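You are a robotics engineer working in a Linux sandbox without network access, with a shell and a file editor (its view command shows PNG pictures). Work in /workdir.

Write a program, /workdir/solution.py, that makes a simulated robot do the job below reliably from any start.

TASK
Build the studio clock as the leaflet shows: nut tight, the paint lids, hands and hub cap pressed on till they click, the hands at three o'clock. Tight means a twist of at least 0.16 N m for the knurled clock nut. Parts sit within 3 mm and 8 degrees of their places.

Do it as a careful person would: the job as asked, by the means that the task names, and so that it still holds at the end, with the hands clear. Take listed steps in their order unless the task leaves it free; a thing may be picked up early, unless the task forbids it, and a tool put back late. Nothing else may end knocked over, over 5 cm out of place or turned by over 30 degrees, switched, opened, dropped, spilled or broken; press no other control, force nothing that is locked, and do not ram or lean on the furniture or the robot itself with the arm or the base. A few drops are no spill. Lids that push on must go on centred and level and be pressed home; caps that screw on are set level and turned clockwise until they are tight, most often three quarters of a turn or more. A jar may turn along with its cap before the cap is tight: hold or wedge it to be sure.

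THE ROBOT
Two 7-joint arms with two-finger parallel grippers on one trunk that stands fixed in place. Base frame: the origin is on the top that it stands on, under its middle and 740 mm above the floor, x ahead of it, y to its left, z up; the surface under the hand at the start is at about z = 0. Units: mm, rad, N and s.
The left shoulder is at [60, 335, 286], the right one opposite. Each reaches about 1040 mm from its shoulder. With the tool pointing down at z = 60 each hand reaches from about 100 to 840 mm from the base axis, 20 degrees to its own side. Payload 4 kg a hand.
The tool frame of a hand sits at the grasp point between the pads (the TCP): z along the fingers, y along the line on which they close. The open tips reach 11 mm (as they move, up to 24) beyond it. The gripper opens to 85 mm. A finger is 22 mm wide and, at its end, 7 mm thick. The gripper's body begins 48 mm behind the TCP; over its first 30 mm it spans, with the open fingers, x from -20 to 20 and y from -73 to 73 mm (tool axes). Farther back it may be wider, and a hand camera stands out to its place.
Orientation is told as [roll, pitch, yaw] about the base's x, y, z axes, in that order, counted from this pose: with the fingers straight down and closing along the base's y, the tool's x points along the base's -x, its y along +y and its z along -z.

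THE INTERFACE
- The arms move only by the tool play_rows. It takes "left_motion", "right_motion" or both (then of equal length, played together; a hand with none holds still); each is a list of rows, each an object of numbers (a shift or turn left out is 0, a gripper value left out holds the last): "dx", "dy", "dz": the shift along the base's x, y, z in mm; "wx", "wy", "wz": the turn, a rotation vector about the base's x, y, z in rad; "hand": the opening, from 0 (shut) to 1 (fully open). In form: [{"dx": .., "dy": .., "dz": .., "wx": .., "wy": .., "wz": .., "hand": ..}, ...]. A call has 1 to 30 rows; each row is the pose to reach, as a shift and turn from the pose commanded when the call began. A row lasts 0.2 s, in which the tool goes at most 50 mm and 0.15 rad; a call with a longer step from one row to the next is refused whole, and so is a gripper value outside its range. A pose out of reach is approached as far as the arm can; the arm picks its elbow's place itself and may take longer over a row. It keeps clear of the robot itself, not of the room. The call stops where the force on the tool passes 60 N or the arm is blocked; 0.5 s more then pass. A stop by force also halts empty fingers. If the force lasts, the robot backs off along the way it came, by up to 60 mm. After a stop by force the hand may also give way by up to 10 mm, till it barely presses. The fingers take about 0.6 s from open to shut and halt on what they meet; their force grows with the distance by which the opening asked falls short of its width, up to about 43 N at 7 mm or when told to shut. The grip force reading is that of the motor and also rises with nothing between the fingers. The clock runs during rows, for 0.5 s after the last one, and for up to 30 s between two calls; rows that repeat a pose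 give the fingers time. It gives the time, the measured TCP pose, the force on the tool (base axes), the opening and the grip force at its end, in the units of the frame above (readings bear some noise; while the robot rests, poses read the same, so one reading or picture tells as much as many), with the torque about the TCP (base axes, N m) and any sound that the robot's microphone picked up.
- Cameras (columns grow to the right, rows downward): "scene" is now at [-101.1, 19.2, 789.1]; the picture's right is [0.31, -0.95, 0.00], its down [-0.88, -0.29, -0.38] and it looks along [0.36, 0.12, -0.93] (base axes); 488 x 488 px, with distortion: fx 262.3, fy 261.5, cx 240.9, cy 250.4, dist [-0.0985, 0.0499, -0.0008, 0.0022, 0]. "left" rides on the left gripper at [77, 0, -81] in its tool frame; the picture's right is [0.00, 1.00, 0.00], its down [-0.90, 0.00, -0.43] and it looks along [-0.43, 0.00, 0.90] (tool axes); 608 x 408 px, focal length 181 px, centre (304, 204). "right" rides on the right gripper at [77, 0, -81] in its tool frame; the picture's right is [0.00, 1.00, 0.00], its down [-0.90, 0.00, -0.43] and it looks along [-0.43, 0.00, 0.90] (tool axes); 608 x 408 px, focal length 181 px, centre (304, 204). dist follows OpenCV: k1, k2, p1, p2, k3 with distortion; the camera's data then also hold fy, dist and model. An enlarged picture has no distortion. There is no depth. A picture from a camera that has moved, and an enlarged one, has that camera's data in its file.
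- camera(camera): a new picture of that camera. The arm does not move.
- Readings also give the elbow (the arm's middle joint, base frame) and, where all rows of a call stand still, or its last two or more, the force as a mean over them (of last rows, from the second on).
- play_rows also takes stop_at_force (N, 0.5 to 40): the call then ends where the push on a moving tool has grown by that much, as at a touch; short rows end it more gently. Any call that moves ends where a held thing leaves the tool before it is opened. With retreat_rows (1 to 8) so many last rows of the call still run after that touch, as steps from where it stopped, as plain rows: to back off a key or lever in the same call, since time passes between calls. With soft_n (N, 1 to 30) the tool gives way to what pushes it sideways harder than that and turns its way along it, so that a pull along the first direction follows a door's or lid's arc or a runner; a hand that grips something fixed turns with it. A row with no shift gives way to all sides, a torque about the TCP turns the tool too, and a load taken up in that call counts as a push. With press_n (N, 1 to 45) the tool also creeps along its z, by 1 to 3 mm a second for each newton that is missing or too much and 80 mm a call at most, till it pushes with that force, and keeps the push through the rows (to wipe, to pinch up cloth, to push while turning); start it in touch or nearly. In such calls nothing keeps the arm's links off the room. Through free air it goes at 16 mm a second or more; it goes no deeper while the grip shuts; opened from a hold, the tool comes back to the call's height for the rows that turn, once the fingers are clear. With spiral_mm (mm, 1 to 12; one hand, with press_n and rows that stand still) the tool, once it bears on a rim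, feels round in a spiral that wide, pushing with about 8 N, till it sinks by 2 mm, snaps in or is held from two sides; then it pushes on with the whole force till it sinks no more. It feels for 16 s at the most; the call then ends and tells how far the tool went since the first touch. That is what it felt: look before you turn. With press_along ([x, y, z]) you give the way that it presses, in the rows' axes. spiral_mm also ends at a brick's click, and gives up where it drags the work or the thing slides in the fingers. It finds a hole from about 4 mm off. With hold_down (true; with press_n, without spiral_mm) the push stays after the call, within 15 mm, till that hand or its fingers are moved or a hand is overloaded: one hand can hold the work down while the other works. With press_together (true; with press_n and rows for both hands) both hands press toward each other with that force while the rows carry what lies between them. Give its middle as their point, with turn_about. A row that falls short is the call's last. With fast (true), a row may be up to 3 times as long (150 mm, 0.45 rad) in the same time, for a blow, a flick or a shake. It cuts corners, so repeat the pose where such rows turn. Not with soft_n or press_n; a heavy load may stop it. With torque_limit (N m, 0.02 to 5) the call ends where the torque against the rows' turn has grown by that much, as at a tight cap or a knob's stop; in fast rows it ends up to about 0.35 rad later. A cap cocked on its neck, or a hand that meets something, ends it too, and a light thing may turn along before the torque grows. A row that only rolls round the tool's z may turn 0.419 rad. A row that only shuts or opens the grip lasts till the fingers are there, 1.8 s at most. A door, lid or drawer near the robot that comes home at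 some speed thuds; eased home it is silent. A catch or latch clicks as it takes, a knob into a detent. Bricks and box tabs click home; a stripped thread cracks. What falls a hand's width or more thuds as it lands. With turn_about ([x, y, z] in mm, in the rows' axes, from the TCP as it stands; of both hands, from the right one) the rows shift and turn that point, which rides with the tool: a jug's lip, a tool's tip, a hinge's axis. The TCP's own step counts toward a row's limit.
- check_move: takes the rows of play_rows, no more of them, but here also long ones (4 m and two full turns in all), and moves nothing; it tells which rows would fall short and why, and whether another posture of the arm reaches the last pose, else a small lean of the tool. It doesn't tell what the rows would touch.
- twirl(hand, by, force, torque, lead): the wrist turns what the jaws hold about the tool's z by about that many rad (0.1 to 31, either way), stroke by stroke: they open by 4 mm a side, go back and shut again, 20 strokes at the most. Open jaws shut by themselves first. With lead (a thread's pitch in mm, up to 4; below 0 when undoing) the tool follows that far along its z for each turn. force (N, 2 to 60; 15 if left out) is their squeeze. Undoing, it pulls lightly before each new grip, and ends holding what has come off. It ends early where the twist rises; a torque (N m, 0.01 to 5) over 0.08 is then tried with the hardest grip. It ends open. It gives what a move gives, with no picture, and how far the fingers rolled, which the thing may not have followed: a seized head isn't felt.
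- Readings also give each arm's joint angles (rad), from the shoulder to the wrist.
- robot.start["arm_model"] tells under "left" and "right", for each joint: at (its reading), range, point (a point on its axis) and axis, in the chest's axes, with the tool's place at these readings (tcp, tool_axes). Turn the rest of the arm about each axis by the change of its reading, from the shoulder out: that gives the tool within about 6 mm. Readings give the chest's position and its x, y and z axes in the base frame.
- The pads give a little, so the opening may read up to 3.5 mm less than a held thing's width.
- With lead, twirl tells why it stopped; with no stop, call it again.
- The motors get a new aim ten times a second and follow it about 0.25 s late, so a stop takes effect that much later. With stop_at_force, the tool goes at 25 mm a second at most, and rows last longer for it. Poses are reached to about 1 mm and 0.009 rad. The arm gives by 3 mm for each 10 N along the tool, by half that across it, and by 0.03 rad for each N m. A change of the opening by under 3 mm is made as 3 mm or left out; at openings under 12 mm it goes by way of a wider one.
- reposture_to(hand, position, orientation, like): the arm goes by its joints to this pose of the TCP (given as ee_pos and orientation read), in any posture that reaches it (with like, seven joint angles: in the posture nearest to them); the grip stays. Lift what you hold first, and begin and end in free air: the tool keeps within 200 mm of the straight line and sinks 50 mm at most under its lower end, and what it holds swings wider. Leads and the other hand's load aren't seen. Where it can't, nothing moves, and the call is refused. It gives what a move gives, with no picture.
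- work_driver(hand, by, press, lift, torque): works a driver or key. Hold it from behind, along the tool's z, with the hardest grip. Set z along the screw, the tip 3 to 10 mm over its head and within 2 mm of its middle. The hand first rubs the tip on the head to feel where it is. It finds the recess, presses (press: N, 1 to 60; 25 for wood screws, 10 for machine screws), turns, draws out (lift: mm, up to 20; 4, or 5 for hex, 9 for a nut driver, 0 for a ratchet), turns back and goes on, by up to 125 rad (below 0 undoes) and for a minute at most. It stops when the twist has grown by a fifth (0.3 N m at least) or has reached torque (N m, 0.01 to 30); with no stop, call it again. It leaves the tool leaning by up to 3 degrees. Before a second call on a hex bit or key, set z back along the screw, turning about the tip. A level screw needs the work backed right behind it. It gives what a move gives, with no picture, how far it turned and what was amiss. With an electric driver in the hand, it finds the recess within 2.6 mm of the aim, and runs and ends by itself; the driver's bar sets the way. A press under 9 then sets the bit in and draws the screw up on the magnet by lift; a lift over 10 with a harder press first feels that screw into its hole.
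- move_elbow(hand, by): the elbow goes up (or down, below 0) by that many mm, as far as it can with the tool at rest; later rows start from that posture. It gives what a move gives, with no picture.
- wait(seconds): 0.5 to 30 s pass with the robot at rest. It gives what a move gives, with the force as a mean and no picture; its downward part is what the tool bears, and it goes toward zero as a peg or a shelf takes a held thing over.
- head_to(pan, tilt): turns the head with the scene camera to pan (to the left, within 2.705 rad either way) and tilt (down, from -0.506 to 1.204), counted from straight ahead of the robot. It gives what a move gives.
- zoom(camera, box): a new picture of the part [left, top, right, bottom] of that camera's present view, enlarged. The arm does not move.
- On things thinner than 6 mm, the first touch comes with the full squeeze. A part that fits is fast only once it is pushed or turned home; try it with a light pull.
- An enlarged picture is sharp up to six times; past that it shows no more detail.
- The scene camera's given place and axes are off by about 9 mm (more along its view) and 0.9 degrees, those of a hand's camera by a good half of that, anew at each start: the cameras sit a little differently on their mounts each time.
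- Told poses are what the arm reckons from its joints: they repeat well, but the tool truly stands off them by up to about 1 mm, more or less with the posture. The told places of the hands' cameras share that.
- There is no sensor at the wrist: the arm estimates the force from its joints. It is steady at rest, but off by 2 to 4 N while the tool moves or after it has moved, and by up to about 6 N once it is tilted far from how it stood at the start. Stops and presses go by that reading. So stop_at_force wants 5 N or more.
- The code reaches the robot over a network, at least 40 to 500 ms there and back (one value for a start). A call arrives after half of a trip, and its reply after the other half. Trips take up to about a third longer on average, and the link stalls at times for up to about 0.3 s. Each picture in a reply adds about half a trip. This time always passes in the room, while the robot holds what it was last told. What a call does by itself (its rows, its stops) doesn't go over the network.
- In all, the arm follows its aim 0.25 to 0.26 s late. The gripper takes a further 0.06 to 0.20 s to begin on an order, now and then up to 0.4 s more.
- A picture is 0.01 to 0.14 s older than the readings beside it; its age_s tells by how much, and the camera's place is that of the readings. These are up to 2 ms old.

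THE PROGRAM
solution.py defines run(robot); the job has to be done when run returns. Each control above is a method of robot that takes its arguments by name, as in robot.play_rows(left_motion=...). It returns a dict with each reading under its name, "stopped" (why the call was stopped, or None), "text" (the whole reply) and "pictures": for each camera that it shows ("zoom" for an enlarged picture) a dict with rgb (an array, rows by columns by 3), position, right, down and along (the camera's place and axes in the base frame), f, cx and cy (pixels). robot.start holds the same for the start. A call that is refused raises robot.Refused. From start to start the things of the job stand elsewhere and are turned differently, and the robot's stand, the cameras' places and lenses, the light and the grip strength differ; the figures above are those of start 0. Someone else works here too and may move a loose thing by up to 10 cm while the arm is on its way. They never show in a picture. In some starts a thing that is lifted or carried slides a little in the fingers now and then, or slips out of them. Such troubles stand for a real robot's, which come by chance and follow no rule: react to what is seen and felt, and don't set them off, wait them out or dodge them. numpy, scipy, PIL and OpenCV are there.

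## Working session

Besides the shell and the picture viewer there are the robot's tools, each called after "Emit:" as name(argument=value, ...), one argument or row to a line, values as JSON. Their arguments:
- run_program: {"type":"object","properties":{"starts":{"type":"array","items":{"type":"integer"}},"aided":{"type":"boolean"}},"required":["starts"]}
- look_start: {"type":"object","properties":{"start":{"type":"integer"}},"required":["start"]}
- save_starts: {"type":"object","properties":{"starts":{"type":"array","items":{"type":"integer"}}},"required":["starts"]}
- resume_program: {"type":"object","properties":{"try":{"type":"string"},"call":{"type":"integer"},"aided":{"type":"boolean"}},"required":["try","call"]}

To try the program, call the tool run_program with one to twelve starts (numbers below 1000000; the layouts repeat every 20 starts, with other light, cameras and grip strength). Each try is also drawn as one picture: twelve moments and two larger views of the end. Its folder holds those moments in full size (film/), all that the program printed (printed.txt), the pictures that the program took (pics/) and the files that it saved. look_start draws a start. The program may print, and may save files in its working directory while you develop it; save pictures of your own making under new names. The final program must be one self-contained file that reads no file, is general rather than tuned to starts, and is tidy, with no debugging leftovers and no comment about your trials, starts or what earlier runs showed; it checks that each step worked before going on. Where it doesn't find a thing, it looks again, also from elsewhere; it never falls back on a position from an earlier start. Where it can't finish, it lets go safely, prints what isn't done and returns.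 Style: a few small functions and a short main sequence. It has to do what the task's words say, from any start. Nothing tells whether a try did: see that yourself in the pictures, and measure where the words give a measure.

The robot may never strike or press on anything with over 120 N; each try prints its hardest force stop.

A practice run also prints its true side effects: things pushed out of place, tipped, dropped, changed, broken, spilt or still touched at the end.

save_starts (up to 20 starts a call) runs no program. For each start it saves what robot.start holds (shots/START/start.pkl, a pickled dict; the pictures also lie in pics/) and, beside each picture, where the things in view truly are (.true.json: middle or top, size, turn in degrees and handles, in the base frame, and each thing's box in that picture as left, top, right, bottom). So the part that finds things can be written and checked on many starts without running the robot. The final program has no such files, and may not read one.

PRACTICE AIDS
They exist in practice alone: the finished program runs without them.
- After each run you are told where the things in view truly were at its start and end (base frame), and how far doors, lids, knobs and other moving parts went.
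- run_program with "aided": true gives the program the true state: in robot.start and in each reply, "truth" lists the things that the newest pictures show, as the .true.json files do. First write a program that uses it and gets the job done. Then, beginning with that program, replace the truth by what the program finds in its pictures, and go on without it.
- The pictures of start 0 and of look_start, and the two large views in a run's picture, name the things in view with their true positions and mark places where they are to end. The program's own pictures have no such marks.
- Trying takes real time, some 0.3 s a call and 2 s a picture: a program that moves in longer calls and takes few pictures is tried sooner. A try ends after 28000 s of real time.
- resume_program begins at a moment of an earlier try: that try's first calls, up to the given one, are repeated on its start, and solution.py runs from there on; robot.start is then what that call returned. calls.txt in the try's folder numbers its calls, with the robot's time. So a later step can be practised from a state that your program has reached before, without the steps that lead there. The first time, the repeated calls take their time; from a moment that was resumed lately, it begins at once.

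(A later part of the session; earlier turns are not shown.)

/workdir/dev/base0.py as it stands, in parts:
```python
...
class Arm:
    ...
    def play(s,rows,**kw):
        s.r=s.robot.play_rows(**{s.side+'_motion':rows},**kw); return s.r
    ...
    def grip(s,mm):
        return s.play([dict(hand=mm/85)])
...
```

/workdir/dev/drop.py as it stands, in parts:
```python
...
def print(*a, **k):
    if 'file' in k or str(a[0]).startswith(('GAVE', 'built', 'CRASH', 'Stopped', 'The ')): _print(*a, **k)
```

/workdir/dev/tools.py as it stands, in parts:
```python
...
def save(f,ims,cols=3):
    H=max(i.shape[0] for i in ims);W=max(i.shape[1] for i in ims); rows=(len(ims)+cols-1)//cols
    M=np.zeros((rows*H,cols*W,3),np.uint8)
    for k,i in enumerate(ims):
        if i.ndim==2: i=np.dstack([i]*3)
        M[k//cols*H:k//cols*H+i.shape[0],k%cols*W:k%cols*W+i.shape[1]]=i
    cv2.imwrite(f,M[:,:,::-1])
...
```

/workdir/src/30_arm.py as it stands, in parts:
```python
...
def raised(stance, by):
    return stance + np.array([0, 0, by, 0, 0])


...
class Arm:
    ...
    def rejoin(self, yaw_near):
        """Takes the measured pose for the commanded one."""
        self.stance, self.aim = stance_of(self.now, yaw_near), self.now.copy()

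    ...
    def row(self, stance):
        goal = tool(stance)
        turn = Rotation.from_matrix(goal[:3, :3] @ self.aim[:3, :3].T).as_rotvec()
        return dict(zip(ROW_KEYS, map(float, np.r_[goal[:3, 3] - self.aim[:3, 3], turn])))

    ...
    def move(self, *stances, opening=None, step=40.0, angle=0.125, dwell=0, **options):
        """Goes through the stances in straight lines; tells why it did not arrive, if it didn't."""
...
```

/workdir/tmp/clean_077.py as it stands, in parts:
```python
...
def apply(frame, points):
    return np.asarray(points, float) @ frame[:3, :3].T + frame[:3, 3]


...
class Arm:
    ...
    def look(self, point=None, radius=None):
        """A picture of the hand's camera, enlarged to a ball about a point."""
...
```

View /workdir/runs/078_start155/film.png

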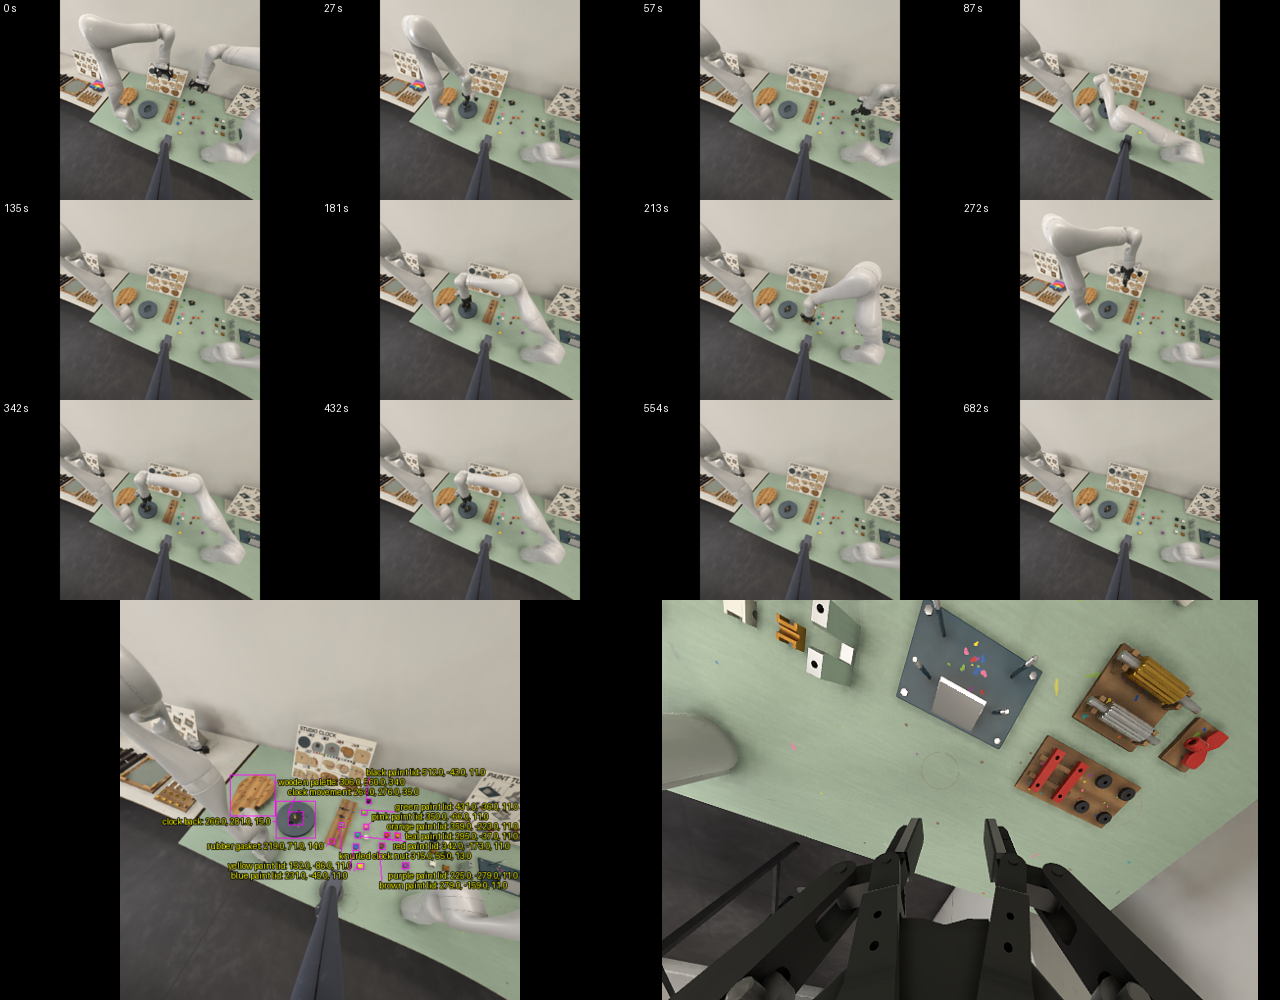

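```bash
cd /workdir && cat runs/078_start155/printed.txt; sed -n 1,5p runs/078_start155/calls.txt | cut -c1-300; sed -n 95,175p runs/078_start155/calls.txt | cut -c1-200
```

```text
Stopped: the gasket is not where it was. Not fitted: gasket, palette, washer, nut, pink lid, red lid, orange lid, yellow lid, green lid, teal lid, blue lid, purple lid, white lid, grey lid, black lid, brown lid, hour hand, minute hand, hub cap
1 1.3 s play_rows
2 2.3 s play_rows
3 7.0 s reposture_to
4 14.4 s reposture_to
5 15.4 s play_rows
95 219.0 s play_rows
96 219.1 s zoom
97 219.9 s play_rows
98 224.3 s play_rows
99 229.5 s reposture_to
100 234.0 s reposture_to
101 234.1 s camera
102 239.5 s reposture_to
103 243.8 s reposture_to
104 244.8 s play_rows
105 250.5 s play_rows
106 251.8 s play_rows
107 251.9 s zoom
108 252.1 s zoom
109 257.2 s play_rows
110 258.4 s play_rows
111 261.0 s reposture_to
112 263.6 s reposture_to
113 263.7 s camera
114 263.9 s zoom
115 264.2 s zoom
116 264.3 s zoom
117 264.4 s zoom
118 272.4 s reposture_to
119 272.4 s camera
120 272.6 s zoom
121 272.7 s zoom
122 272.8 s zoom
123 272.9 s zoom
124 283.1 s reposture_to
125 288.5 s reposture_to
126 288.6 s camera
127 288.8 s zoom
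128 288.9 s zoom
129 289.0 s zoom
130 289.1 s zoom
131 296.3 s reposture_to
132 297.1 s play_rows
133 297.2 s check_move
134 302.2 s play_rows
135 304.5 s play_rows
136 304.6 s zoom
137 304.9 s check_move
138 307.5 s play_rows
139 311.1 s play_rows
140 311.2 s zoom
141 312.2 s play_rows
142 313.2 s play_rows
143 317.6 s play_rows
144 320.4 s reposture_to
145 325.0 s reposture_to
146 325.1 s camera
147 330.4 s reposture_to
148 334.8 s reposture_to
149 335.7 s play_rows
150 341.1 s play_rows
151 342.3 s play_rows
152 342.4 s zoom
153 342.6 s zoom
154 347.6 s play_rows
155 348.9 s play_rows
156 351.7 s reposture_to
157 354.4 s reposture_to
158 354.4 s camera
159 354.6 s zoom
160 354.7 s zoom
161 354.8 s zoom
162 355.0 s zoom
163 362.6 s reposture_to
164 362.7 s camera
165 362.9 s zoom
166 363.0 s zoom
167 363.1 s zoom
168 363.2 s zoom
169 373.6 s reposture_to
170 379.1 s reposture_to
171 379.1 s camera
172 379.3 s zoom
173 379.4 s zoom
174 379.5 s zoom
175 379.7 s zoom
```

```bash
cd /workdir && sed -n 70,100p runs/078_start155/calls.txt | tr '\n' ';'; echo; cat rs.sh build.sh; cat dev/mid.py dev/stop.py dev/placed.py; ls dev tmp | tr '\n' ' '; cat src/20_vision.py
```

```text
70 182.9 s zoom;71 184.4 s play_rows;72 188.8 s play_rows;73 190.2 s play_rows;74 191.2 s play_rows;75 192.3 s play_rows;76 192.4 s zoom;77 192.7 s zoom;78 194.6 s play_rows;79 194.7 s zoom;80 194.9 s zoom;81 195.2 s check_move;82 200.2 s play_rows;83 201.4 s play_rows;84 201.4 s zoom;85 201.8 s check_move;86 205.4 s play_rows;87 208.8 s play_rows;88 208.8 s zoom;89 209.7 s play_rows;90 212.5 s play_rows;91 214.3 s play_rows;92 215.4 s play_rows;93 216.7 s play_rows;94 217.9 s play_rows;95 219.0 s play_rows;96 219.1 s zoom;97 219.9 s play_rows;98 224.3 s play_rows;99 229.5 s reposture_to;100 234.0 s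 reposture_to;
#!/bin/bash
# rs.sh RUN CALL : builds solution.py to resume from runs/RUN/stateCALL.pkl
cd /workdir; echo "RESUME = '/workdir/runs/$1/state$2.pkl'" > tmp/resume.py; shift; shift; ./build.sh dev/trace.py tmp/resume.py "$@"
#!/bin/bash
# build.sh [extra dev files]: concatenates the sources into solution.py
cd /workdir; cat src/*.py "$@" > solution.py

# ======== resume in the middle of a part: the arms are read afresh, the part counts as lost
_prep2 = prepare
def prepare(B):
    _prep2(B)
    for A in B.arms:
        A.read(B.robot.start); A.rejoin(A.yaw(A.now[:3, 3], 2.8)); A.load = None
        A.parked = length(xy(A.now) - A.shoulder - 420 * direction(1.2 * A.sign)) < 20
    B.arm = min(B.arms, key=lambda A: A.parked)
    B.seen.pop(STEPS[len(B.built)], None)

_mount9 = mount; _first = []
def mount(B, part):
    if part not in B.built: _first.append(part)
    if len(_first) > STOP_AFTER: raise Trouble('enough')
    _mount9(B, part)

# ======== resume with the part just let go at its seat
_prep3 = prepare; _dummy = Sighting(1, pose(), None)
def prepare(B):
    _prep3(B); part = STEPS[len(B.built)]; B.placed = part; B.seen[part] = _dummy
_att = attempt
def attempt(B, part):
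    _att(B, part)
    if B.seen.get(part) is _dummy: del B.seen[part]
dev: base0.py base1.py c1.py data.py dbg.py drop.py e1.py e10.py e11.py e12.py e13.py e14.py e15.py e16.py e17.py e18.py e19.py e2.py e20.py e3.py e4.py e5.py e6.py e7.py e8.py e9.py mid.py placed.py stop.py t1.py t2.py t3.py t4.py tools.py trace.py x1.py  tmp: a.png a.py a.txt b.png b.txt capend.py clean_063.py clean_068.py clean_077.py clr.py clr2.py collect.py crop.py drops.py e1.py e2.py e3.py e4.py ed.py fa.py fl h1.py h2.py l1.py l2.py l3.py l4.py lids.pkl lint.py log.txt lost.py m.png m.py m2.png mont.py off.py outl.py p1.py resume.py s1.py s2.py sa.py sc0.png sc12.png sc18.png sc6.png src_047 src_059 src_063 src_070 src_075 src_077 st.py t1.py t2.py t3.py t4.py t5.py t6.py t7.py t8.py t_chroma.py t_meas.py t_relief.py t_up.py tri.py v1.py v2.py v3.py v4.pkl v4.py v5.py v6.py x115.py x115b.py # ---------------------------------------------------------------- pictures

class View:
    """A picture with its camera; mount is the camera's true pose relative to the told one."""

    def __init__(self, picture, mount=np.eye(4)):
        self.rgb = np.asarray(picture["rgb"], np.float32)
        self.focal, self.middle = picture["f"], np.array([picture["cx"], picture["cy"]])
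        self.told = pose(*picture["position"])
        axes = np.array([picture["right"], picture["down"], picture["along"]]).T
        self.told[:3, :3] = Rotation.from_matrix(axes).as_matrix()
        self.camera = self.told @ mount
        self.blockers = []
        self.blurs = {}

    def project(self, points):
        local = (points - self.camera[:3, 3]) @ self.camera[:3, :3]
        return self.middle + self.focal * local[..., :2] / np.maximum(local[..., 2:], 1.0)

    def on_level(self, pixels, z):
        """Where the rays of these pixels meet a level plane."""
        flat = (np.asarray(pixels, float) - self.middle) / self.focal
        rays = np.concatenate([flat, np.ones_like(flat[..., :1])], -1) @ self.camera[:3, :3].T
        return self.camera[:3, 3] + rays * (z - self.camera[2, 3]) / np.minimum(rays[..., 2:], -0.05)

    def scale(self, point):
        """Pixels for a millimetre at that point."""
        return self.focal / max((point - self.camera[:3, 3]) @ self.camera[:3, 2], 1.0)

    def shows(self, pixels, margin=3):
        return np.all((pixels > margin) & (pixels < np.array(self.rgb.shape[1::-1]) - 1 - margin), -1)

    def sample(self, pixels, blur=1.0):
        if blur not in self.blurs:
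            self.blurs[blur] = cv2.GaussianBlur(self.rgb, (0, 0), blur)
        grid = np.clip(pixels, -9, 999).astype(np.float32)
        return cv2.remap(self.blurs[blur], grid, None, cv2.INTER_LINEAR, borderMode=cv2.BORDER_REPLICATE)

    @cached_property
    def labels(self):
        labels = colour_labels(self.rgb).astype(np.uint8)
        for solid in self.blockers:
            cv2.fillConvexPoly(labels, self.contour(solid).astype(np.int32), UNSEEN)
        return labels

    def has(self, colours, points):
        """Which points have one of these colours; a half where they are out of sight."""
        pixels = self.project(points)
        columns, rows = np.moveaxis(np.clip(pixels + 0.5, 0, np.array(self.labels.shape[::-1]) - 1).astype(int), -1, 0)
        return among(colours)[np.where(self.shows(pixels, 0), self.labels[rows, columns], UNSEEN)]

    def hull(self, points):
        return cv2.convexHull(self.project(points).astype(np.float32), returnPoints=False)[:, 0]

    def contour(self, points):
        return cv2.convexHull(self.project(points).astype(np.float32))[:, 0]


def spread(view, frame, loop, spacing):
    """Points spaced evenly along a closed line in the picture, with its outward normals there."""
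    loop = np.vstack([loop, loop[:1]])
    pixels = view.project(apply(frame, loop))
    steps = np.diff(pixels, axis=0)
    run = np.r_[0, np.cumsum(length(steps))]
    at = np.linspace(0, run[-1], int(np.clip(run[-1] / spacing, 10, 90)), endpoint=False) + 1e-3
    points = np.stack([np.interp(at, run, column) for column in loop.T], 1)
    along = steps[np.clip(np.searchsorted(run, at) - 1, 0, len(steps) - 1)]
    sense = np.sign(np.sum(pixels[:-1, 0] * pixels[1:, 1] - pixels[1:, 0] * pixels[:-1, 1]))
    return points, sense * along[:, ::-1] * [1, -1] / np.maximum(length(along)[:, None], 1e-9)


def inside(pixels, hull, margin):
    """Which pixels lie within a hull that is widened by the margin."""
    result = np.all((pixels > hull.min(0) - margin) & (pixels < hull.max(0) + margin), 1)
    result[result] = [cv2.pointPolygonTest(hull, tuple(pixel), True) > -margin for pixel in pixels[result]]
    return result


def outline(view, shape, frame):
    """The edges of a shape that should be in sight: own points, normals in the picture, signs of the step."""
    solids = [apply(frame, solid) for solid in shape.solids]
    hulls = [view.contour(solid) for solid in solids]
    lines = [(solid[view.hull(solids[i])], 0, hulls[i + 1:], None) for i, solid in enumerate(shape.solids)]
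    elevation = (view.camera[:3, 3] - frame[:3, 3]) @ frame[:3, 2]
    lines += [(rim, sign, [], None) for rim, sign in shape.rims if elevation > rim[0, 2] + 25]
    lines += [(ends[i], 0, [], view.contour(apply(frame, ends[1 - i]))) for ends in shape.bores for i in (0, 1)]
    blockers = [view.contour(solid) for solid in view.blockers]
    found = []
    for loop, sign, covers, window in lines:
        points, normals = spread(view, frame, loop, 6.0)
        pixels = view.project(apply(frame, points))
        seen = view.shows(pixels, 6) & (window is None or inside(pixels, window, 0.3))
        for hull in covers + blockers:
            seen &= ~inside(pixels, hull, 3)
        found.append((points[seen], normals[seen], np.full(seen.sum(), sign)))
    return [np.concatenate(column) for column in zip(*found)]


def contrast(inner, outer, signs):
    """Strength of a colour step, relative to the brightness; none where its sign is wrong."""
    step = outer - inner
    strength = length(step) / (length(outer + inner) / 2 + 90)
    return np.where(signs * step.sum(-1) < 0, 0.0, strength)


def search(view, shape, frame, reach, turn=0.0, plane=np.eye(3)):
    """The shift and turn in a plane, within reach, that lays the outline best on the picture's edges."""
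    scale = view.scale(frame[:3, 3])
    size = shape.size
    step = max(reach / 8, 1.5 / scale)
    while True:
        blur = round(max(1.0, 0.6 * step * scale), 1)
        ticks = np.arange(-np.ceil(reach / step), np.ceil(reach / step) + 1) * step
        shifts = box(ticks, ticks, [0]) @ plane.T
        turns = np.ceil(turn * size / step / 1.5)
        best = (-1.0, frame)
        for angle in np.linspace(-turn, turn, 2 * int(turns) + 1):
            trial = shifted(frame, np.r_[0, 0, 0, 0, 0, angle], plane)
            points, normals, signs = outline(view, shape, trial)
            if len(points) < 8:
                continue
            pixels = view.project(apply(trial, points) + shifts[:, None])
            steps = contrast(view.sample(pixels - blur * normals, blur), view.sample(pixels + blur * normals, blur), signs)
            scores = np.mean(steps / (steps + 0.08), 1)
            if scores.max() > best[0]:
                best = (scores.max(), pose(*shifts[scores.argmax()]) @ trial)
        frame = best[1]
        if step * scale < 2.5:
            return frame
        reach, turn, step = 1.5 * step, min(turn, 2 * step / size), step / 2.5


def edges(view, shape, frame, reach):
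    """For each point of the outline, the strongest edge within reach (pixels) along its normal."""
    points, normals, signs = outline(view, shape, frame)
    if len(points) < 8:
        return points, normals, normals, np.zeros(len(points), bool)
    pixels = view.project(apply(frame, points))
    offsets = np.arange(-reach - 1.5, reach + 1.6, 0.5)
    colours = view.sample(pixels[:, None] + normals[:, None] * offsets[:, None])
    steps = length(colours[:, 4:] - colours[:, :-4]) * (contrast(colours[:, :-4], colours[:, 4:], signs[:, None]) > 0)
    rows, peak = np.arange(len(points)), np.clip(steps.argmax(1), 1, steps.shape[1] - 2)
    before, top, after = (steps[rows, peak + k] for k in (-1, 0, 1))
    fine = offsets[peak + 2] + 0.25 * (before - after) / np.minimum(before - 2 * top + after, -1e-6)
    return points, normals, pixels + normals * fine[:, None], (top >= np.maximum(before, after)) & (top > 7)


def adjust(views, shape, place, slack, reaches=(5, 3, 2.5)):
    """Fits numbers, each known to within its slack, to the edges; place turns them into the shape's pose.

    Gives the numbers and the share of the outline that lies on edges."""
    def misses(numbers):
        frame = place(numbers * slack)
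        return np.concatenate([np.sum((view.project(apply(frame, points[found])) - pixels[found]) * normals[found], 1)
                               for view, (points, normals, pixels, found) in zip(views, matches)])

    def costs(numbers):
        miss = misses(numbers)
        return np.r_[np.sign(miss) * np.sqrt(np.log1p((3 * miss / reach) ** 2)) / 2, numbers]

    numbers = np.zeros(len(slack))
    for reach in reaches:
        frame = place(numbers * slack)
        matches = [edges(view, shape, frame, reach) for view in views]
        numbers = least_squares(costs, numbers, x_scale="jac", max_nfev=15).x
    return numbers * slack, np.sum(np.abs(misses(numbers)) < 1.3) / max(sum(len(m[0]) for m in matches), 25)


def locate(view, shape, guess, reach, turn=0.0, rise=0.0, tip=0.0):
    """The pose of a shape near a guess, and the share of its outline that the picture confirms."""
    frame = search(view, shape, guess, reach, turn)
    slack = np.array([3, 3, rise, tip, tip, min(turn, 0.1)])
    numbers, share = adjust([view], shape, lambda numbers: shifted(frame, numbers), slack)
    return shifted(frame, numbers), share


def locate_held(view, shape, guess, hand, turn):
    """The pose of a shape that may have slid along the pads and turned on them, and the share that is confirmed."""
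    pads = hand[:3, [2, 0, 1]]
    frame = search(view, shape, pose(*3 * pads[:, 0]) @ guess, 7, turn, pads[:, [0, 2, 2]] * (1, 0.2, 1))
    slack = np.array([3, 0.1, 0.5, 0.01, 0.01, 0.005 + turn / 8])
    numbers, share = adjust([view], shape, lambda numbers: shifted(frame, numbers, pads), slack)
    return shifted(frame, numbers, pads), share


def calibrate(views, shape, frames):
    """The camera's mount with which all views show the shape in one place, that place, and the share confirmed."""
    def place(numbers):
        for view in views:
            view.camera = view.told @ mount @ nudge(numbers[:6])
        return middle @ pose(numbers[6], numbers[7], 0, numbers[8])

    def costs(numbers):
        points = apply(place(numbers * slack), shape.points)
        misses = [(view.project(points) - pixels).ravel() / 10 for view, pixels in zip(views, seen)]
        return np.concatenate([*misses, numbers])

    seen = [view.project(apply(frame, shape.points)) for view, frame in zip(views, frames)]
    mount, middle = np.linalg.inv(views[0].told) @ views[0].camera, pose(*xy(frames[0]), 0, heading(frames[0]))
    slack = np.array([6, 6, 6, 0.012, 0.012, 0.012, 20, 20, 0.1])
    numbers = least_squares(costs, np.zeros(9)).x * slack
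    mount, middle = mount @ nudge(numbers[:6]), place(numbers)
    numbers, share = adjust(views, shape, place, slack / 2)
    return mount @ nudge(numbers[:6]), place(numbers), share


def spot(view, marks, ground, yaws):
    """Level poses at which a thing's marks fit the picture, each with its score, the best first."""
    colours, points = marks[0]
    size = max(length(points[:, :2]).max() for _, points in marks)
    stride = int(np.clip(size * view.focal / view.camera[2, 3] / 16, 1, 12))
    pixels = np.argwhere(among(colours)[view.labels[::stride, ::stride]] == 1)[:, ::-1] * stride
    anchors = view.on_level(pixels, ground + points[0, 2])
    anchors = anchors[length(anchors - view.camera[:3, 3]) < 1400]
    trials = []
    for yaw in yaws:
        turn = pose(yaw=yaw)
        places = anchors - apply(turn, points[0])
        scores = np.ones(len(places))
        for names, marked in marks:
            scores = scores * view.has(names, places[:, None] + apply(turn, marked)).mean(1)
            places, scores = places[scores > 0.15], scores[scores > 0.15]
        trials.append(np.c_[places, np.full(len(places), yaw), scores])
    trials, found = np.vstack(trials), []
    while len(trials) and len(found) < 3:
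        best = trials[trials[:, 4].argmax()]
        near = length(trials[:, :2] - best[:2]) < size
        alike = trials[near & (trials[:, 4] > 0.9 * best[4]) & (trials[:, 3] == best[3])]
        found.append((best[4], pose(*alike.mean(0)[:4])))
        trials = trials[~near]
    return found
```

```bash
cd /workdir && cat > dev/peek.py <<'EOF'

# ======== look at the state at the resumed moment
def run(robot):
    import PIL.Image
    r = robot.start
    print(' | '.join(l[:260] for l in r['text'].split('\n') if not l.startswith(('left_', 'chest', 'head', 'truth', 'right_joint', 'right_elbow', 'right_torque'))))
    A = Arm(robot, 'right')
    v = A.look(apply(A.now, (0, 0, 24)), 35)
    PIL.Image.fromarray(v.rgb.astype(np.uint8)).save('peek.png')
EOF
./build.sh dev/peek.py; cp tmp/clean_077.py /tmp/clean_077.py; echo ok
```

```text
ok
```

Emit:
resume_program(
  try="078_start155",
  call=91,
  aided=true,
)

```text
start 155: the program ran to its end; ended at 214 s after 1 calls; force stops 0; side effects: clock gasket is still touched; picture: runs/079_start155/film.png
truly, at the start (base frame, mm): clock back middle [266.0, 281.0, 15.0], turned 168.0 degrees; clock movement middle [512.0, -130.0, 31.0], turned -149.0 degrees; rubber gasket middle [218.0, 58.0, 17.0], turned -92.0 degrees; wooden palette middle [306.0, 560.0, 34.0], turned 7.0 degrees; brass washer middle [268.0, 56.0, 17.0], turned -92.0 degrees; knurled clock nut middle [315.0, 55.0, 13.0], turned -92.0 degrees; yellow paint lid middle [152.0, -86.0, 11.0], turned -10.0 degrees; orange paint lid middle [359.0, -223.0, 11.0], turned 70.0 degrees; red paint lid middle [342.0, -173.0, 11.0], turned 68.0 degrees; pink paint lid middle [350.0, -66.0, 11.0], turned -85.0 degrees; purple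 paint lid middle [225.0, -279.0, 11.0], turned 23.0 degrees; blue paint lid middle [231.0, -45.0, 11.0], turned 50.0 degrees; teal paint lid middle [295.0, -37.0, 11.0], turned -97.0 degrees; green paint lid middle [431.0, -36.0, 11.0], turned -68.0 degrees; brown paint lid middle [279.0, -159.0, 11.0], turned -78.0 degrees; black paint lid middle [512.0, -43.0, 11.0], turned -114.0 degrees
truly, at the end (base frame, mm): clock back middle [266.0, 281.0, 15.0], turned 168.0 degrees; clock movement middle [264.0, 276.0, 35.0], turned 169.0 degrees; rubber gasket middle [218.0, 58.0, 17.0], turned -92.0 degrees; wooden palette middle [306.0, 560.0, 34.0], turned 7.0 degrees; brass washer middle [268.0, 56.0, 17.0], turned -92.0 degrees; knurled clock nut middle [315.0, 55.0, 13.0], turned -92.0 degrees; yellow paint lid middle [152.0, -86.0, 11.0], turned -10.0 degrees; orange paint lid middle [359.0, -223.0, 11.0], turned 70.0 degrees; red paint lid middle [342.0, -173.0, 11.0], turned 68.0 degrees; pink paint lid middle [350.0, -66.0, 11.0], turned -85.0 degrees; purple paint lid middle [225.0, -279.0, 11.0], turned 23.0 degrees; blue paint lid middle [231.0, -45.0, 11.0], turned 50.0 degrees; teal paint lid middle [295.0, -37.0, 11.0], turned -97.0 degrees; green paint lid middle [431.0, -36.0, 11.0], turned -68.0 degrees; brown paint lid middle [279.0, -159.0, 11.0], turned -78.0 degrees; black paint lid middle [512.0, -43.0, 11.0], turned -114.0 degrees
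time_s: 214.3 | right_ee_pos: [217.7, 56.5, 35.4] | right_orientation: [0.002, -0.002, 3.112] | right_contact_force: [-0.3, 1.7, -1.0] | right_mean force: [-0.24, 1.45, -0.55] | right_opening: 24.9 | right_finger_force: 9.4 | right joints allow a turn about the tool's z of: [2.618, -5.411] | stopped in row 1 (right hand): the held thing left the tool; the commanded pose is now the measured one
```

View /workdir/runs/079_start155/peek.png

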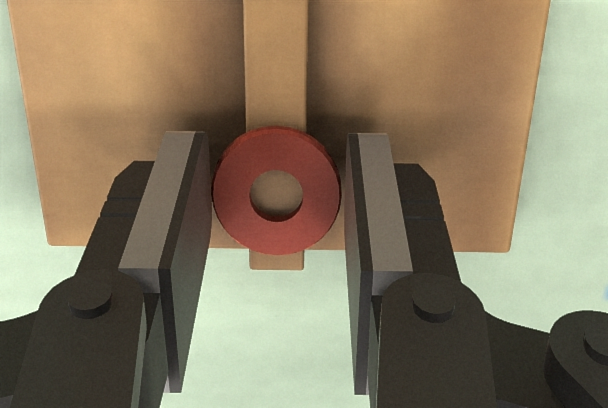

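```bash
cd /workdir && for d in runs/05[9]_* runs/06[038]_* runs/077_*; do [ -f $d/log.txt ] || continue; echo -n "$(basename $d): "; awk '/mount gasket/{f=1} /mount palette/{f=0} f' $d/log.txt | grep -E "grip 22|TROUBLE|move stopped|lower" | head -6 | sed -E 's/^ *//; s/; the commanded.*//' | awk '{ if ($1=="grip") {for(i=1;i<=NF;i++) if ($i ~ /^o[0-9]/) printf "g:%s%s ", $i, (index($0,"left the")?"(L)":"")} else if ($1=="!!") printf "[%s] ", substr($0,12,70); }'; echo; done | cut -c1-200
```

```text
059_start60: g:o22.4 
059_start61: g:o22.8 
059_start62: g:o23.5 
059_start67: g:o20.4 [the right arm was stopped: stopped in row 2 (right hand): the held thi] g:o23.1 
059_start72: g:o23.5 
059_start73: g:o18.7 [the gasket is not between the fingers] g:o23.1 
059_start74: g:o22.4 
059_start75: g:o23.5 
059_start76: g:o22.6 
059_start77: g:o22.0 
059_start78: g:o22.6 
059_start79: g:o22.9 
060_start113: g:o20.6 [the left arm was stopped: stopped in row 2 (left hand): the held thing] g:o23.4 
060_start80: g:o22.8 
060_start81: g:o22.9 
060_start83: 
060_start84: g:o22.4 
060_start85: g:o23.6 
060_start86: g:o23.7 
060_start88: g:o22.8 [the right arm was stopped: stopped in row 2 (right hand): the held thi] g:o23.4 
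060_start89: g:o21.6 [the right arm was stopped: stopped in row 3 (right hand): the held thi] g:o23.5 
060_start90: g:o22.8 
060_start91: g:o23.1 
060_start93: g:o23.2 
063_start102: g:o22.8 
063_start103: g:o23.1 
063_start105: g:o22.8 
063_start107: g:o22.8 
063_start112: g:o23.2 
063_start114: g:o23.5 
063_start115: g:o23.5 
063_start116: g:o22.7 [the left arm was stopped: stopped in row 3 (left hand): the held thing] g:o23.5 
063_start117: g:o23.2 
063_start118: g:o23.6 
063_start119: g:o23.8 
063_start133: g:o22.0 
068_start120: g:o24.1 
068_start121: g:o22.8 
068_start122: g:o23.5 
068_start123: g:o22.8 
068_start124: g:o23.2 
068_start126: g:o22.9 
068_start127: g:o18.9 [the gasket is not between the fingers] g:o23.1 
068_start129: g:o25.6 [the gasket has slipped in the fingers] [the gasket is nowhere to be seen] [the gasket is not where it was] [the gasket is not where it was] 
068_start132: g:o22.8 
068_start135: g:o23.7 
068_start136: g:o21.9 
068_start138: g:o23.6 
077_start125: g:o25.5 g:o26.6 g:o26.6 [the gasket is not between the fingers] 
077_start128: g:o22.6 
077_start130: g:o23.6 
077_start131: g:o21.3 
077_start134: g:o23.8 
077_start137: g:o24.1 
077_start139: g:o18.8 g:o22.8 
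077_start140: g:o23.5 
077_start143: g:o21.9 
077_start147: g:o18.4 g:o22.7 
077_start149: g:o23.2 
077_start153: g:o23.9 
```

```bash
cd /workdir && for d in 077_start125 068_start129 077_start139; do echo == $d; awk '/mount gasket/{f=1} /mount palette/{f=0} f' runs/$d/log.txt | sed -E 's/^ *//' | cut -c1-210 | sed -n 6,26p; done
```

```text
== 077_start125
take gasket #95 t242
lower 0.1 [224.35 39.22 43.58 0.06 0. ] F[-0.1 -0.7 -0.9] o41.1 
loc measure v22 s0.71 [224.25 39.94 16.42 3.56 0. ] d [-0.4 0.93 0.42] 0.0
crossing [224.63 39.47 15.8 ]
lower 0.3 [224.55 40.3 11.58 0.06 0. ] F[-0.2 -1. -0.3] o41.1 
grip 22 -> [224.65 40.3 11.58 0.06 0. ] F[ 0. -0.6 -0.4] o25.5 
grip 22 -> [224.55 40.3 11.48 0.06 0. ] F[ 0.1 -1.1 -0.5] o26.6 
grip 22 -> [224.55 40.3 11.58 0.06 0. ] F[ 0. -0.9 -0.3] o26.6 
!! TROUBLE the gasket is not between the fingers
recover gasket #103 t255
grip 36 -> [224.55 40.3 11.48 0.06 0. ] F[ 0. -0.8 -0.4] o35.9 
bring gasket #105 t258
choose 0.4 left [224.6 39.94 11.3 3.2 0. ] [295.65 248.6 15.32 2.56 0. ] final True 
refind True 1.00 [225.48 41.71 16.  3.56 0. ]
choose 0.2 left [225.48 41.71 11.5 3.2 0. ] [295.65 248.6 15.32 2.56 0. ] final True 
take gasket #110 t265
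lower 0.1 [225.69 41.7 43.56 3.2 0. ] F[-1.1 1.1 0.4] o40.7 
loc measure v23 s0.65 [225.25 40.93 15.56 3.56 0. ] d [-0.23 -0.78 -0.44] 0.0
crossing [225.48 41.32 15.96]
lower -0.1 [225.39 41.1 11.36 3.2 0. ] F[ 0.4 -0.5 -1.1] o40.7 
grip 22 -> [225.49 41. 11.56 3.2 0. ] F[ 0.1 -0.5 -0.7] o23.3 
== 068_start129
choose 0.1 right [229.03 16.75 11.5 -3.13 0. ] [324.48 220.54 15.47 -1.7 0. ] final True 
loc measure v20 s0.65 [229.11 16.5 15.28 0.44 0. ] d [ 0.08 -0.25 -0.72] 0.0
crossing [229.03 16.63 15.16]
lower 0.0 [229.25 16.47 10.68 -3.13 -0. ] F[-0.3 -0.6 -0.6] o41.2 
grip 22 -> [229.3 16.47 11.1 -3.13 0. ] F[-0.4 -0.7 -0.7] o25.6 
hover right gasket #92 t220
loc check_hold v21 s0.34 [325.96 219.8 80.86 82.43 0.21] d [ 1.09 -0.88 0. ] 0.0
held v22 s0.37 [ 0. 1.12 -0.98] [-0. 0. -0.]
!! TROUBLE the gasket has slipped in the fingers
recover gasket #94 t224
look_for gasket #95 t225
find_clock  #95 t225
swing right [ 212.19 -726.46]
swing left [418.75 182.04]
loc seek_clock v23 s0.96 [325.45 220.35 0.27 156.45 0. ] d [1.27 0.47 0.29] -1.1
loc seek_clock v24 s0.96 [325.49 220.31 0.33 156.46 0. ] d [0.55 0.78 0.33] 156.5
loc seek_clock v25 s0.17 [261.13 330.04 0.18 112.68 0. ] d [18.41 15.01 0.18] 112.7
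loc seek_clock v26 s0.27 [375.48 305.22 0.15 174.68 0. ] d [-18.45 -6.18 0.15] 174.7
seek_clock True [325.45 220.35 0.27 156.45 0. ]
stance_over left [325.76 221. 82.  1.57 0. ]
swing left [380. 335.]
== 077_start139
take gasket #83 t217
lower -0.2 [152.7 -14.07 43.3 -3.1 0. ] F[ 0.3 1.6 -2.9] o41.2 
loc measure v19 s0.65 [153.13 -14.05 15.3 2.69 0. ] d [ 0.41 0.23 -0.7 ] 0.0
crossing [152.71 -14.17 14.58]
lower -0.4 [153.1 -14.17 9.8 -3.1 0. ] F[ 0.3 2. -1.9] o41.2 
grip 22 -> [153.2 -13.97 10.3 -3.1 0. ] F[ 0.3 2.2 -1.6] o18.8 
grip 22 -> [153.3 -14.17 10.6 -3.1 0. ] F[ 0.2 2. -2. ] o22.8 
hover right gasket #94 t239
loc check_hold v20 s0.50 [266.28 210.87 81. 85.6 0.06] d [-0.31 0.29 0. ] 0.0
held v21 s0.63 [-0.08 -0.03 0.53] [-0. 0.01 -0. ]
loc sight_clock v22 s1.00 [267.14 209.69 0.3 40.62 0.14] d [-0.07 -0.17 0.12] 0.0
insert right gasket #97 t244
lower -0.3 [267.04 210.35 40.88 -1.65 -0. ] F[-0.6 -1.4 -1.1] o26.4 
press 14 None [267.43 211.89 31.56 -1.65 0. ] F[ 0.8 -3.3 9.3] o26.4 
press 1.5 None [267.32 210.86 30.75 -1.65 -0.01] F[1. 1.2 2.9] o26.4 
grip 36 -> [267.52 210.36 29.75 -1.65 -0.01] F[0.5 1.3 0.3] o36.4 
tamp gasket #103 t256
stance_over right [266.82 210.34 82. -1.65 0. ]
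loc sight_clock v23 s1.00 [267.16 210.02 0.31 40.57 0.1 ] d [0.02 0.33 0. ] -0.0
lower 10.4 [266.95 210.57 43.37 -1.65 0. ] F[ 1.2 1.4 -1.6] o14.4 stopped in row 3 (right hand): touch
press 22 None [267.02 210.21 24.27 -1.65 0.02] F[ 0.8 -1.1 12.2] o14.4 
```

Emit:
resume_program(
  try="078_start155",
  call=94,
  aided=true,
)

```text
start 155: the program ran to its end; ended at 218 s after 1 calls; force stops 0; side effects: none; picture: runs/080_start155/film.png
truly, at the start (base frame, mm): clock back middle [266.0, 281.0, 15.0], turned 168.0 degrees; clock movement middle [512.0, -130.0, 31.0], turned -149.0 degrees; rubber gasket middle [218.0, 58.0, 17.0], turned -92.0 degrees; wooden palette middle [306.0, 560.0, 34.0], turned 7.0 degrees; brass washer middle [268.0, 56.0, 17.0], turned -92.0 degrees; knurled clock nut middle [315.0, 55.0, 13.0], turned -92.0 degrees; yellow paint lid middle [152.0, -86.0, 11.0], turned -10.0 degrees; orange paint lid middle [359.0, -223.0, 11.0], turned 70.0 degrees; red paint lid middle [342.0, -173.0, 11.0], turned 68.0 degrees; pink paint lid middle [350.0, -66.0, 11.0], turned -85.0 degrees; purple paint lid middle [225.0, -279.0, 11.0], turned 23.0 degrees; blue paint lid middle [231.0, -45.0, 11.0], turned 50.0 degrees; teal paint lid middle [295.0, -37.0, 11.0], turned -97.0 degrees; green paint lid middle [431.0, -36.0, 11.0], turned -68.0 degrees; brown paint lid middle [279.0, -159.0, 11.0], turned -78.0 degrees; black paint lid middle [512.0, -43.0, 11.0], turned -114.0 degrees
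truly, at the end (base frame, mm): clock back middle [266.0, 281.0, 15.0], turned 168.0 degrees; clock movement middle [264.0, 276.0, 35.0], turned 169.0 degrees; rubber gasket middle [219.0, 71.0, 14.0], turned -89.0 degrees; wooden palette middle [306.0, 560.0, 34.0], turned 7.0 degrees; brass washer middle [268.0, 56.0, 17.0], turned -92.0 degrees; knurled clock nut middle [315.0, 55.0, 13.0], turned -92.0 degrees; yellow paint lid middle [152.0, -86.0, 11.0], turned -10.0 degrees; orange paint lid middle [359.0, -223.0, 11.0], turned 70.0 degrees; red paint lid middle [342.0, -173.0, 11.0], turned 68.0 degrees; pink paint lid middle [350.0, -66.0, 11.0], turned -85.0 degrees; purple paint lid middle [225.0, -279.0, 11.0], turned 23.0 degrees; blue paint lid middle [231.0, -45.0, 11.0], turned 50.0 degrees; teal paint lid middle [295.0, -37.0, 11.0], turned -97.0 degrees; green paint lid middle [431.0, -36.0, 11.0], turned -68.0 degrees; brown paint lid middle [279.0, -159.0, 11.0], turned -78.0 degrees; black paint lid middle [512.0, -43.0, 11.0], turned -114.0 degrees
time_s: 217.9 | right_ee_pos: [217.5, 57.7, 114.5] | right_orientation: [-0.002, -0.002, 3.121] | right_contact_force: [-1.1, 0.3, 1.2] | right_opening: 24.1 | right_finger_force: 0.0 | right joints allow a turn about the tool's z of: [2.618, -5.411] | stopped in row 4 (right hand): the held thing left the tool; the commanded pose is now the measured one
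```

Emit:
resume_program(
  try="078_start155",
  call=95,
  aided=true,
)

```text
start 155: the program ran to its end; ended at 219 s after 1 calls; force stops 0; side effects: none; picture: runs/081_start155/film.png
truly, at the start (base frame, mm): clock back middle [266.0, 281.0, 15.0], turned 168.0 degrees; clock movement middle [512.0, -130.0, 31.0], turned -149.0 degrees; rubber gasket middle [218.0, 58.0, 17.0], turned -92.0 degrees; wooden palette middle [306.0, 560.0, 34.0], turned 7.0 degrees; brass washer middle [268.0, 56.0, 17.0], turned -92.0 degrees; knurled clock nut middle [315.0, 55.0, 13.0], turned -92.0 degrees; yellow paint lid middle [152.0, -86.0, 11.0], turned -10.0 degrees; orange paint lid middle [359.0, -223.0, 11.0], turned 70.0 degrees; red paint lid middle [342.0, -173.0, 11.0], turned 68.0 degrees; pink paint lid middle [350.0, -66.0, 11.0], turned -85.0 degrees; purple paint lid middle [225.0, -279.0, 11.0], turned 23.0 degrees; blue paint lid middle [231.0, -45.0, 11.0], turned 50.0 degrees; teal paint lid middle [295.0, -37.0, 11.0], turned -97.0 degrees; green paint lid middle [431.0, -36.0, 11.0], turned -68.0 degrees; brown paint lid middle [279.0, -159.0, 11.0], turned -78.0 degrees; black paint lid middle [512.0, -43.0, 11.0], turned -114.0 degrees
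truly, at the end (base frame, mm): clock back middle [266.0, 281.0, 15.0], turned 168.0 degrees; clock movement middle [264.0, 276.0, 35.0], turned 169.0 degrees; rubber gasket middle [219.0, 71.0, 14.0], turned -89.0 degrees; wooden palette middle [306.0, 560.0, 34.0], turned 7.0 degrees; brass washer middle [268.0, 56.0, 17.0], turned -92.0 degrees; knurled clock nut middle [315.0, 55.0, 13.0], turned -92.0 degrees; yellow paint lid middle [152.0, -86.0, 11.0], turned -10.0 degrees; orange paint lid middle [359.0, -223.0, 11.0], turned 70.0 degrees; red paint lid middle [342.0, -173.0, 11.0], turned 68.0 degrees; pink paint lid middle [350.0, -66.0, 11.0], turned -85.0 degrees; purple paint lid middle [225.0, -279.0, 11.0], turned 23.0 degrees; blue paint lid middle [231.0, -45.0, 11.0], turned 50.0 degrees; teal paint lid middle [295.0, -37.0, 11.0], turned -97.0 degrees; green paint lid middle [431.0, -36.0, 11.0], turned -68.0 degrees; brown paint lid middle [279.0, -159.0, 11.0], turned -78.0 degrees; grey paint lid middle [448.0, -249.0, 11.0], turned -139.0 degrees
time_s: 219.0 | right_ee_pos: [267.8, 7.6, 114.2] | right_orientation: [-0.004, -0.002, 3.121] | right_contact_force: [-1.3, -1.0, -0.4] | right_opening: 21.2 | right_finger_force: 0.0 | right joints allow a turn about the tool's z of: [2.967, -5.236]
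```

View /workdir/runs/080_start155/film.png

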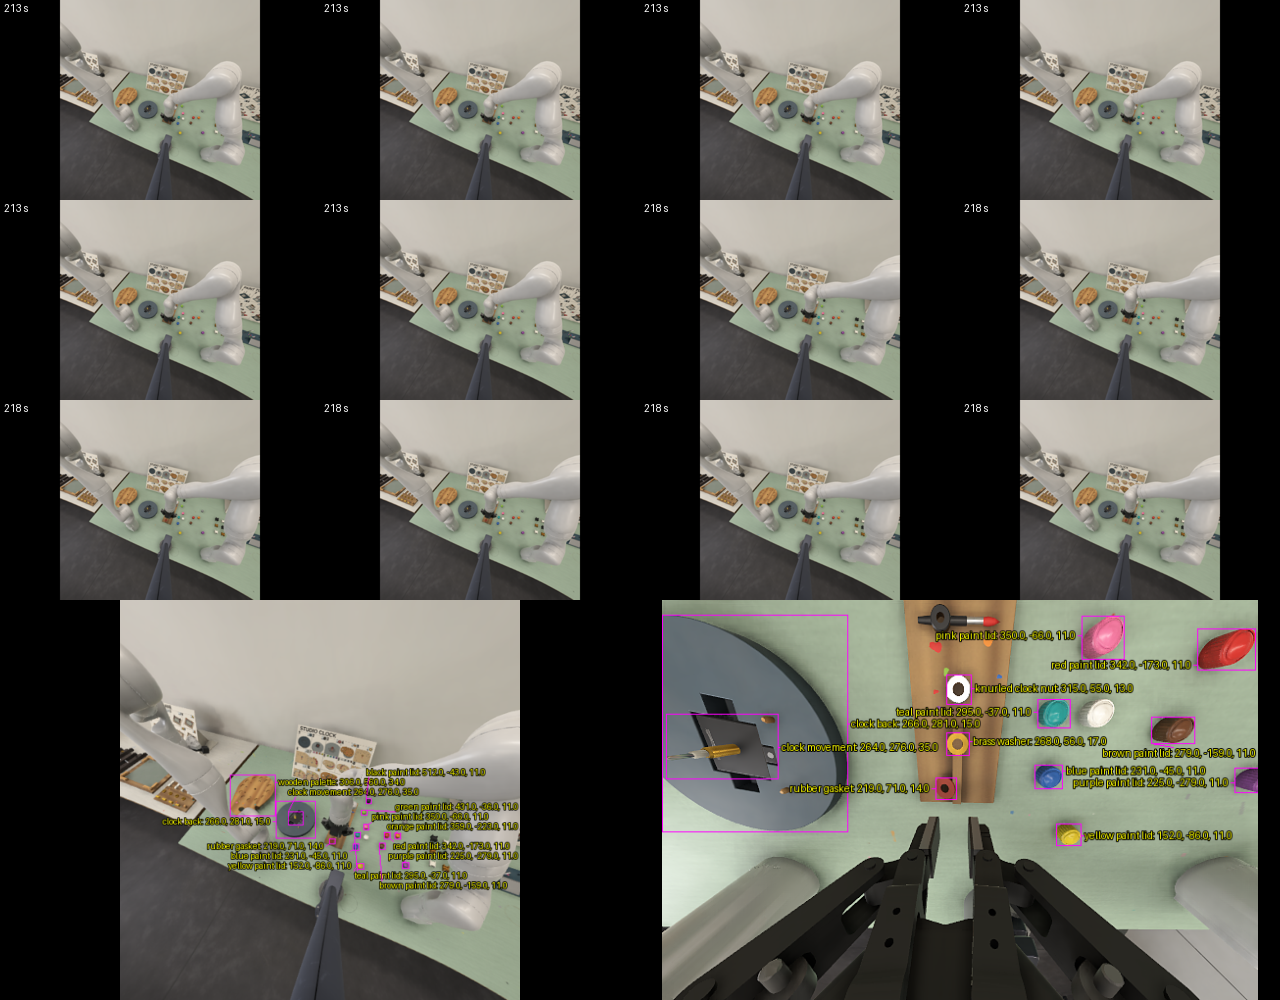

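```bash
cd /workdir && cat > dev/g1.py <<'EOF'

# ======== how the gasket grip settles
def run(robot):
    A = Arm(robot, 'right'); A.rejoin(-3.17); low = A.stance.copy(); log = open('log.txt', 'w')
    def st(r): return f"{r['right_opening']:.1f}/{r['right_finger_force']:.1f}{'!' if r['stopped'] else ''}"
    ways = {'22': [[22]], '20': [[20]], 'via28': [[28], [22]], 'steps22': [[31], [28, 28, 25, 25, 25, 22, 22]], 'via27-20': [[27], [20]], 'steps20': [[29], [26, 26, 26, 23, 23, 23, 20, 20]]}
    for rep in range(3):
        for name, calls in ways.items():
            out = [st(A.play([{'hand': o / 85} for o in c])) for c in calls] + ['|']
            out += [st(robot.wait(seconds=0.5)) for _ in range(6)]
            r = A.play([A.row(raised(low, 3))]); A.rejoin(low[3]); out += ['up', st(r)]
            A.move(low); A.grip(41)
            print(name, *out, file=log, flush=True)
EOF
./build.sh dev/g1.py
```

```text
(no output)
```

Emit:
resume_program(
  try="078_start155",
  call=90,
  aided=true,
)

```text
start 155: the program ran to its end; ended at 421 s after 192 calls; force stops 0; side effects: none; picture: runs/082_start155/film.png
truly, at the start (base frame, mm): clock back middle [266.0, 281.0, 15.0], turned 168.0 degrees; clock movement middle [512.0, -130.0, 31.0], turned -149.0 degrees; rubber gasket middle [218.0, 58.0, 17.0], turned -92.0 degrees; wooden palette middle [306.0, 560.0, 34.0], turned 7.0 degrees; brass washer middle [268.0, 56.0, 17.0], turned -92.0 degrees; knurled clock nut middle [315.0, 55.0, 13.0], turned -92.0 degrees; yellow paint lid middle [152.0, -86.0, 11.0], turned -10.0 degrees; orange paint lid middle [359.0, -223.0, 11.0], turned 70.0 degrees; red paint lid middle [342.0, -173.0, 11.0], turned 68.0 degrees; pink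 paint lid middle [350.0, -66.0, 11.0], turned -85.0 degrees; purple paint lid middle [225.0, -279.0, 11.0], turned 23.0 degrees; blue paint lid middle [231.0, -45.0, 11.0], turned 50.0 degrees; teal paint lid middle [295.0, -37.0, 11.0], turned -97.0 degrees; green paint lid middle [431.0, -36.0, 11.0], turned -68.0 degrees; brown paint lid middle [279.0, -159.0, 11.0], turned -78.0 degrees; black paint lid middle [512.0, -43.0, 11.0], turned -114.0 degrees
truly, at the end (base frame, mm): clock back middle [266.0, 281.0, 15.0], turned 168.0 degrees; clock movement middle [264.0, 276.0, 35.0], turned 169.0 degrees; rubber gasket middle [217.0, 57.0, 17.0], turned -114.0 degrees; wooden palette middle [306.0, 560.0, 34.0], turned 7.0 degrees; brass washer middle [268.0, 56.0, 17.0], turned -92.0 degrees; knurled clock nut middle [315.0, 55.0, 13.0], turned -92.0 degrees; yellow paint lid middle [152.0, -86.0, 11.0], turned -10.0 degrees; orange paint lid middle [359.0, -223.0, 11.0], turned 70.0 degrees; red paint lid middle [342.0, -173.0, 11.0], turned 68.0 degrees; pink paint lid middle [350.0, -66.0, 11.0], turned -85.0 degrees; purple paint lid middle [225.0, -279.0, 11.0], turned 23.0 degrees; blue paint lid middle [231.0, -45.0, 11.0], turned 50.0 degrees; teal paint lid middle [295.0, -37.0, 11.0], turned -97.0 degrees; green paint lid middle [431.0, -36.0, 11.0], turned -68.0 degrees; brown paint lid middle [279.0, -159.0, 11.0], turned -78.0 degrees; black paint lid middle [512.0, -43.0, 11.0], turned -114.0 degrees
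```

```bash
cd /workdir && sort -s -k1,1 runs/082_start155/log.txt
```

```text
20 22.0/7.3 | 22.0/7.9 22.0/8.0 22.0/7.7 22.0/7.5 22.0/7.5 22.0/7.6 up 22.0/7.7
20 21.5/9.5 | 21.5/8.5 21.5/8.8 21.5/9.3 21.5/9.3 21.5/9.2 21.5/9.4 up 21.5/8.8
20 22.0/7.2 | 22.0/7.4 22.0/7.5 22.0/7.2 22.0/7.3 22.0/7.4 22.0/7.1 up 22.0/7.3
22 24.9/9.5! | 25.2/1.5 25.2/1.6 24.9/0.5 24.4/0.0 19.7/0.1 18.8/22.6 up 19.1/23.7
22 24.4/12.3! | 24.9/2.7 22.9/6.3 22.9/6.5 22.9/6.4 22.9/6.5 22.9/6.6 up 22.9/6.4
22 25.2/1.7! | 24.4/0.0 22.3/7.1 22.3/6.7 22.3/6.9 22.3/7.1 22.3/6.4 up 22.3/7.0
steps20 29.3/0.0 22.3/6.5! | 21.5/8.9 21.5/8.8 21.5/9.1 21.5/8.6 21.5/8.9 21.5/8.9 up 21.5/8.7
steps20 28.4/0.0 26.4/39.0 | 26.4/38.7 26.4/38.2 26.4/38.3 26.4/38.7 26.4/37.8 26.4/38.4 up 26.4/38.7
steps20 29.3/0.0 20.9/6.7 | 20.9/7.0 20.9/7.1 20.9/7.0 20.9/6.1 20.9/6.7 20.9/7.1 up 20.9/6.7
steps22 30.7/0.0 26.7/22.9 | 26.7/22.5 26.7/22.8 26.7/23.1 26.7/23.0 26.7/23.0 26.7/23.2 up 26.7/22.9
steps22 30.7/0.1 26.4/24.6 | 26.4/24.1 26.4/24.3 26.4/24.1 26.4/23.8 26.4/23.8 26.4/24.1 up 26.4/23.7
steps22 30.7/0.0 26.4/23.6 | 26.4/22.7 26.4/22.0 26.4/22.8 26.4/23.0 26.4/22.5 26.4/23.1 up 26.4/22.8
via27-20 26.7/0.1 26.7/36.8 | 26.7/36.9 26.7/37.6 26.7/37.7 26.7/37.3 26.7/37.3 26.7/37.6 up 26.7/37.1
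via27-20 27.5/0.1 22.0/8.4 | 22.0/7.7 22.0/8.2 22.0/8.2 22.0/7.9 22.0/8.4 22.0/7.4 up 22.0/7.4
via27-20 27.3/0.0 22.3/4.8 | 26.1/29.5 26.1/29.8 26.1/29.5 26.1/29.6 26.1/29.5 26.1/29.3 up 26.1/29.7
via28 27.5/0.1 23.2/4.6 | 23.2/4.9 23.2/4.5 23.2/4.7 23.2/4.5 23.2/5.0 23.2/4.4 up 23.2/4.8
via28 28.1/0.0 25.2/2.3! | 25.2/2.1 25.2/1.6 24.4/0.0 24.1/0.1 22.0/7.3 22.0/7.5 up 22.0/8.3
via28 27.5/0.0 23.2/4.9 | 23.2/4.6 23.2/4.4 23.2/4.4 23.2/4.3 23.2/4.8 23.2/4.6 up 23.2/4.7
```

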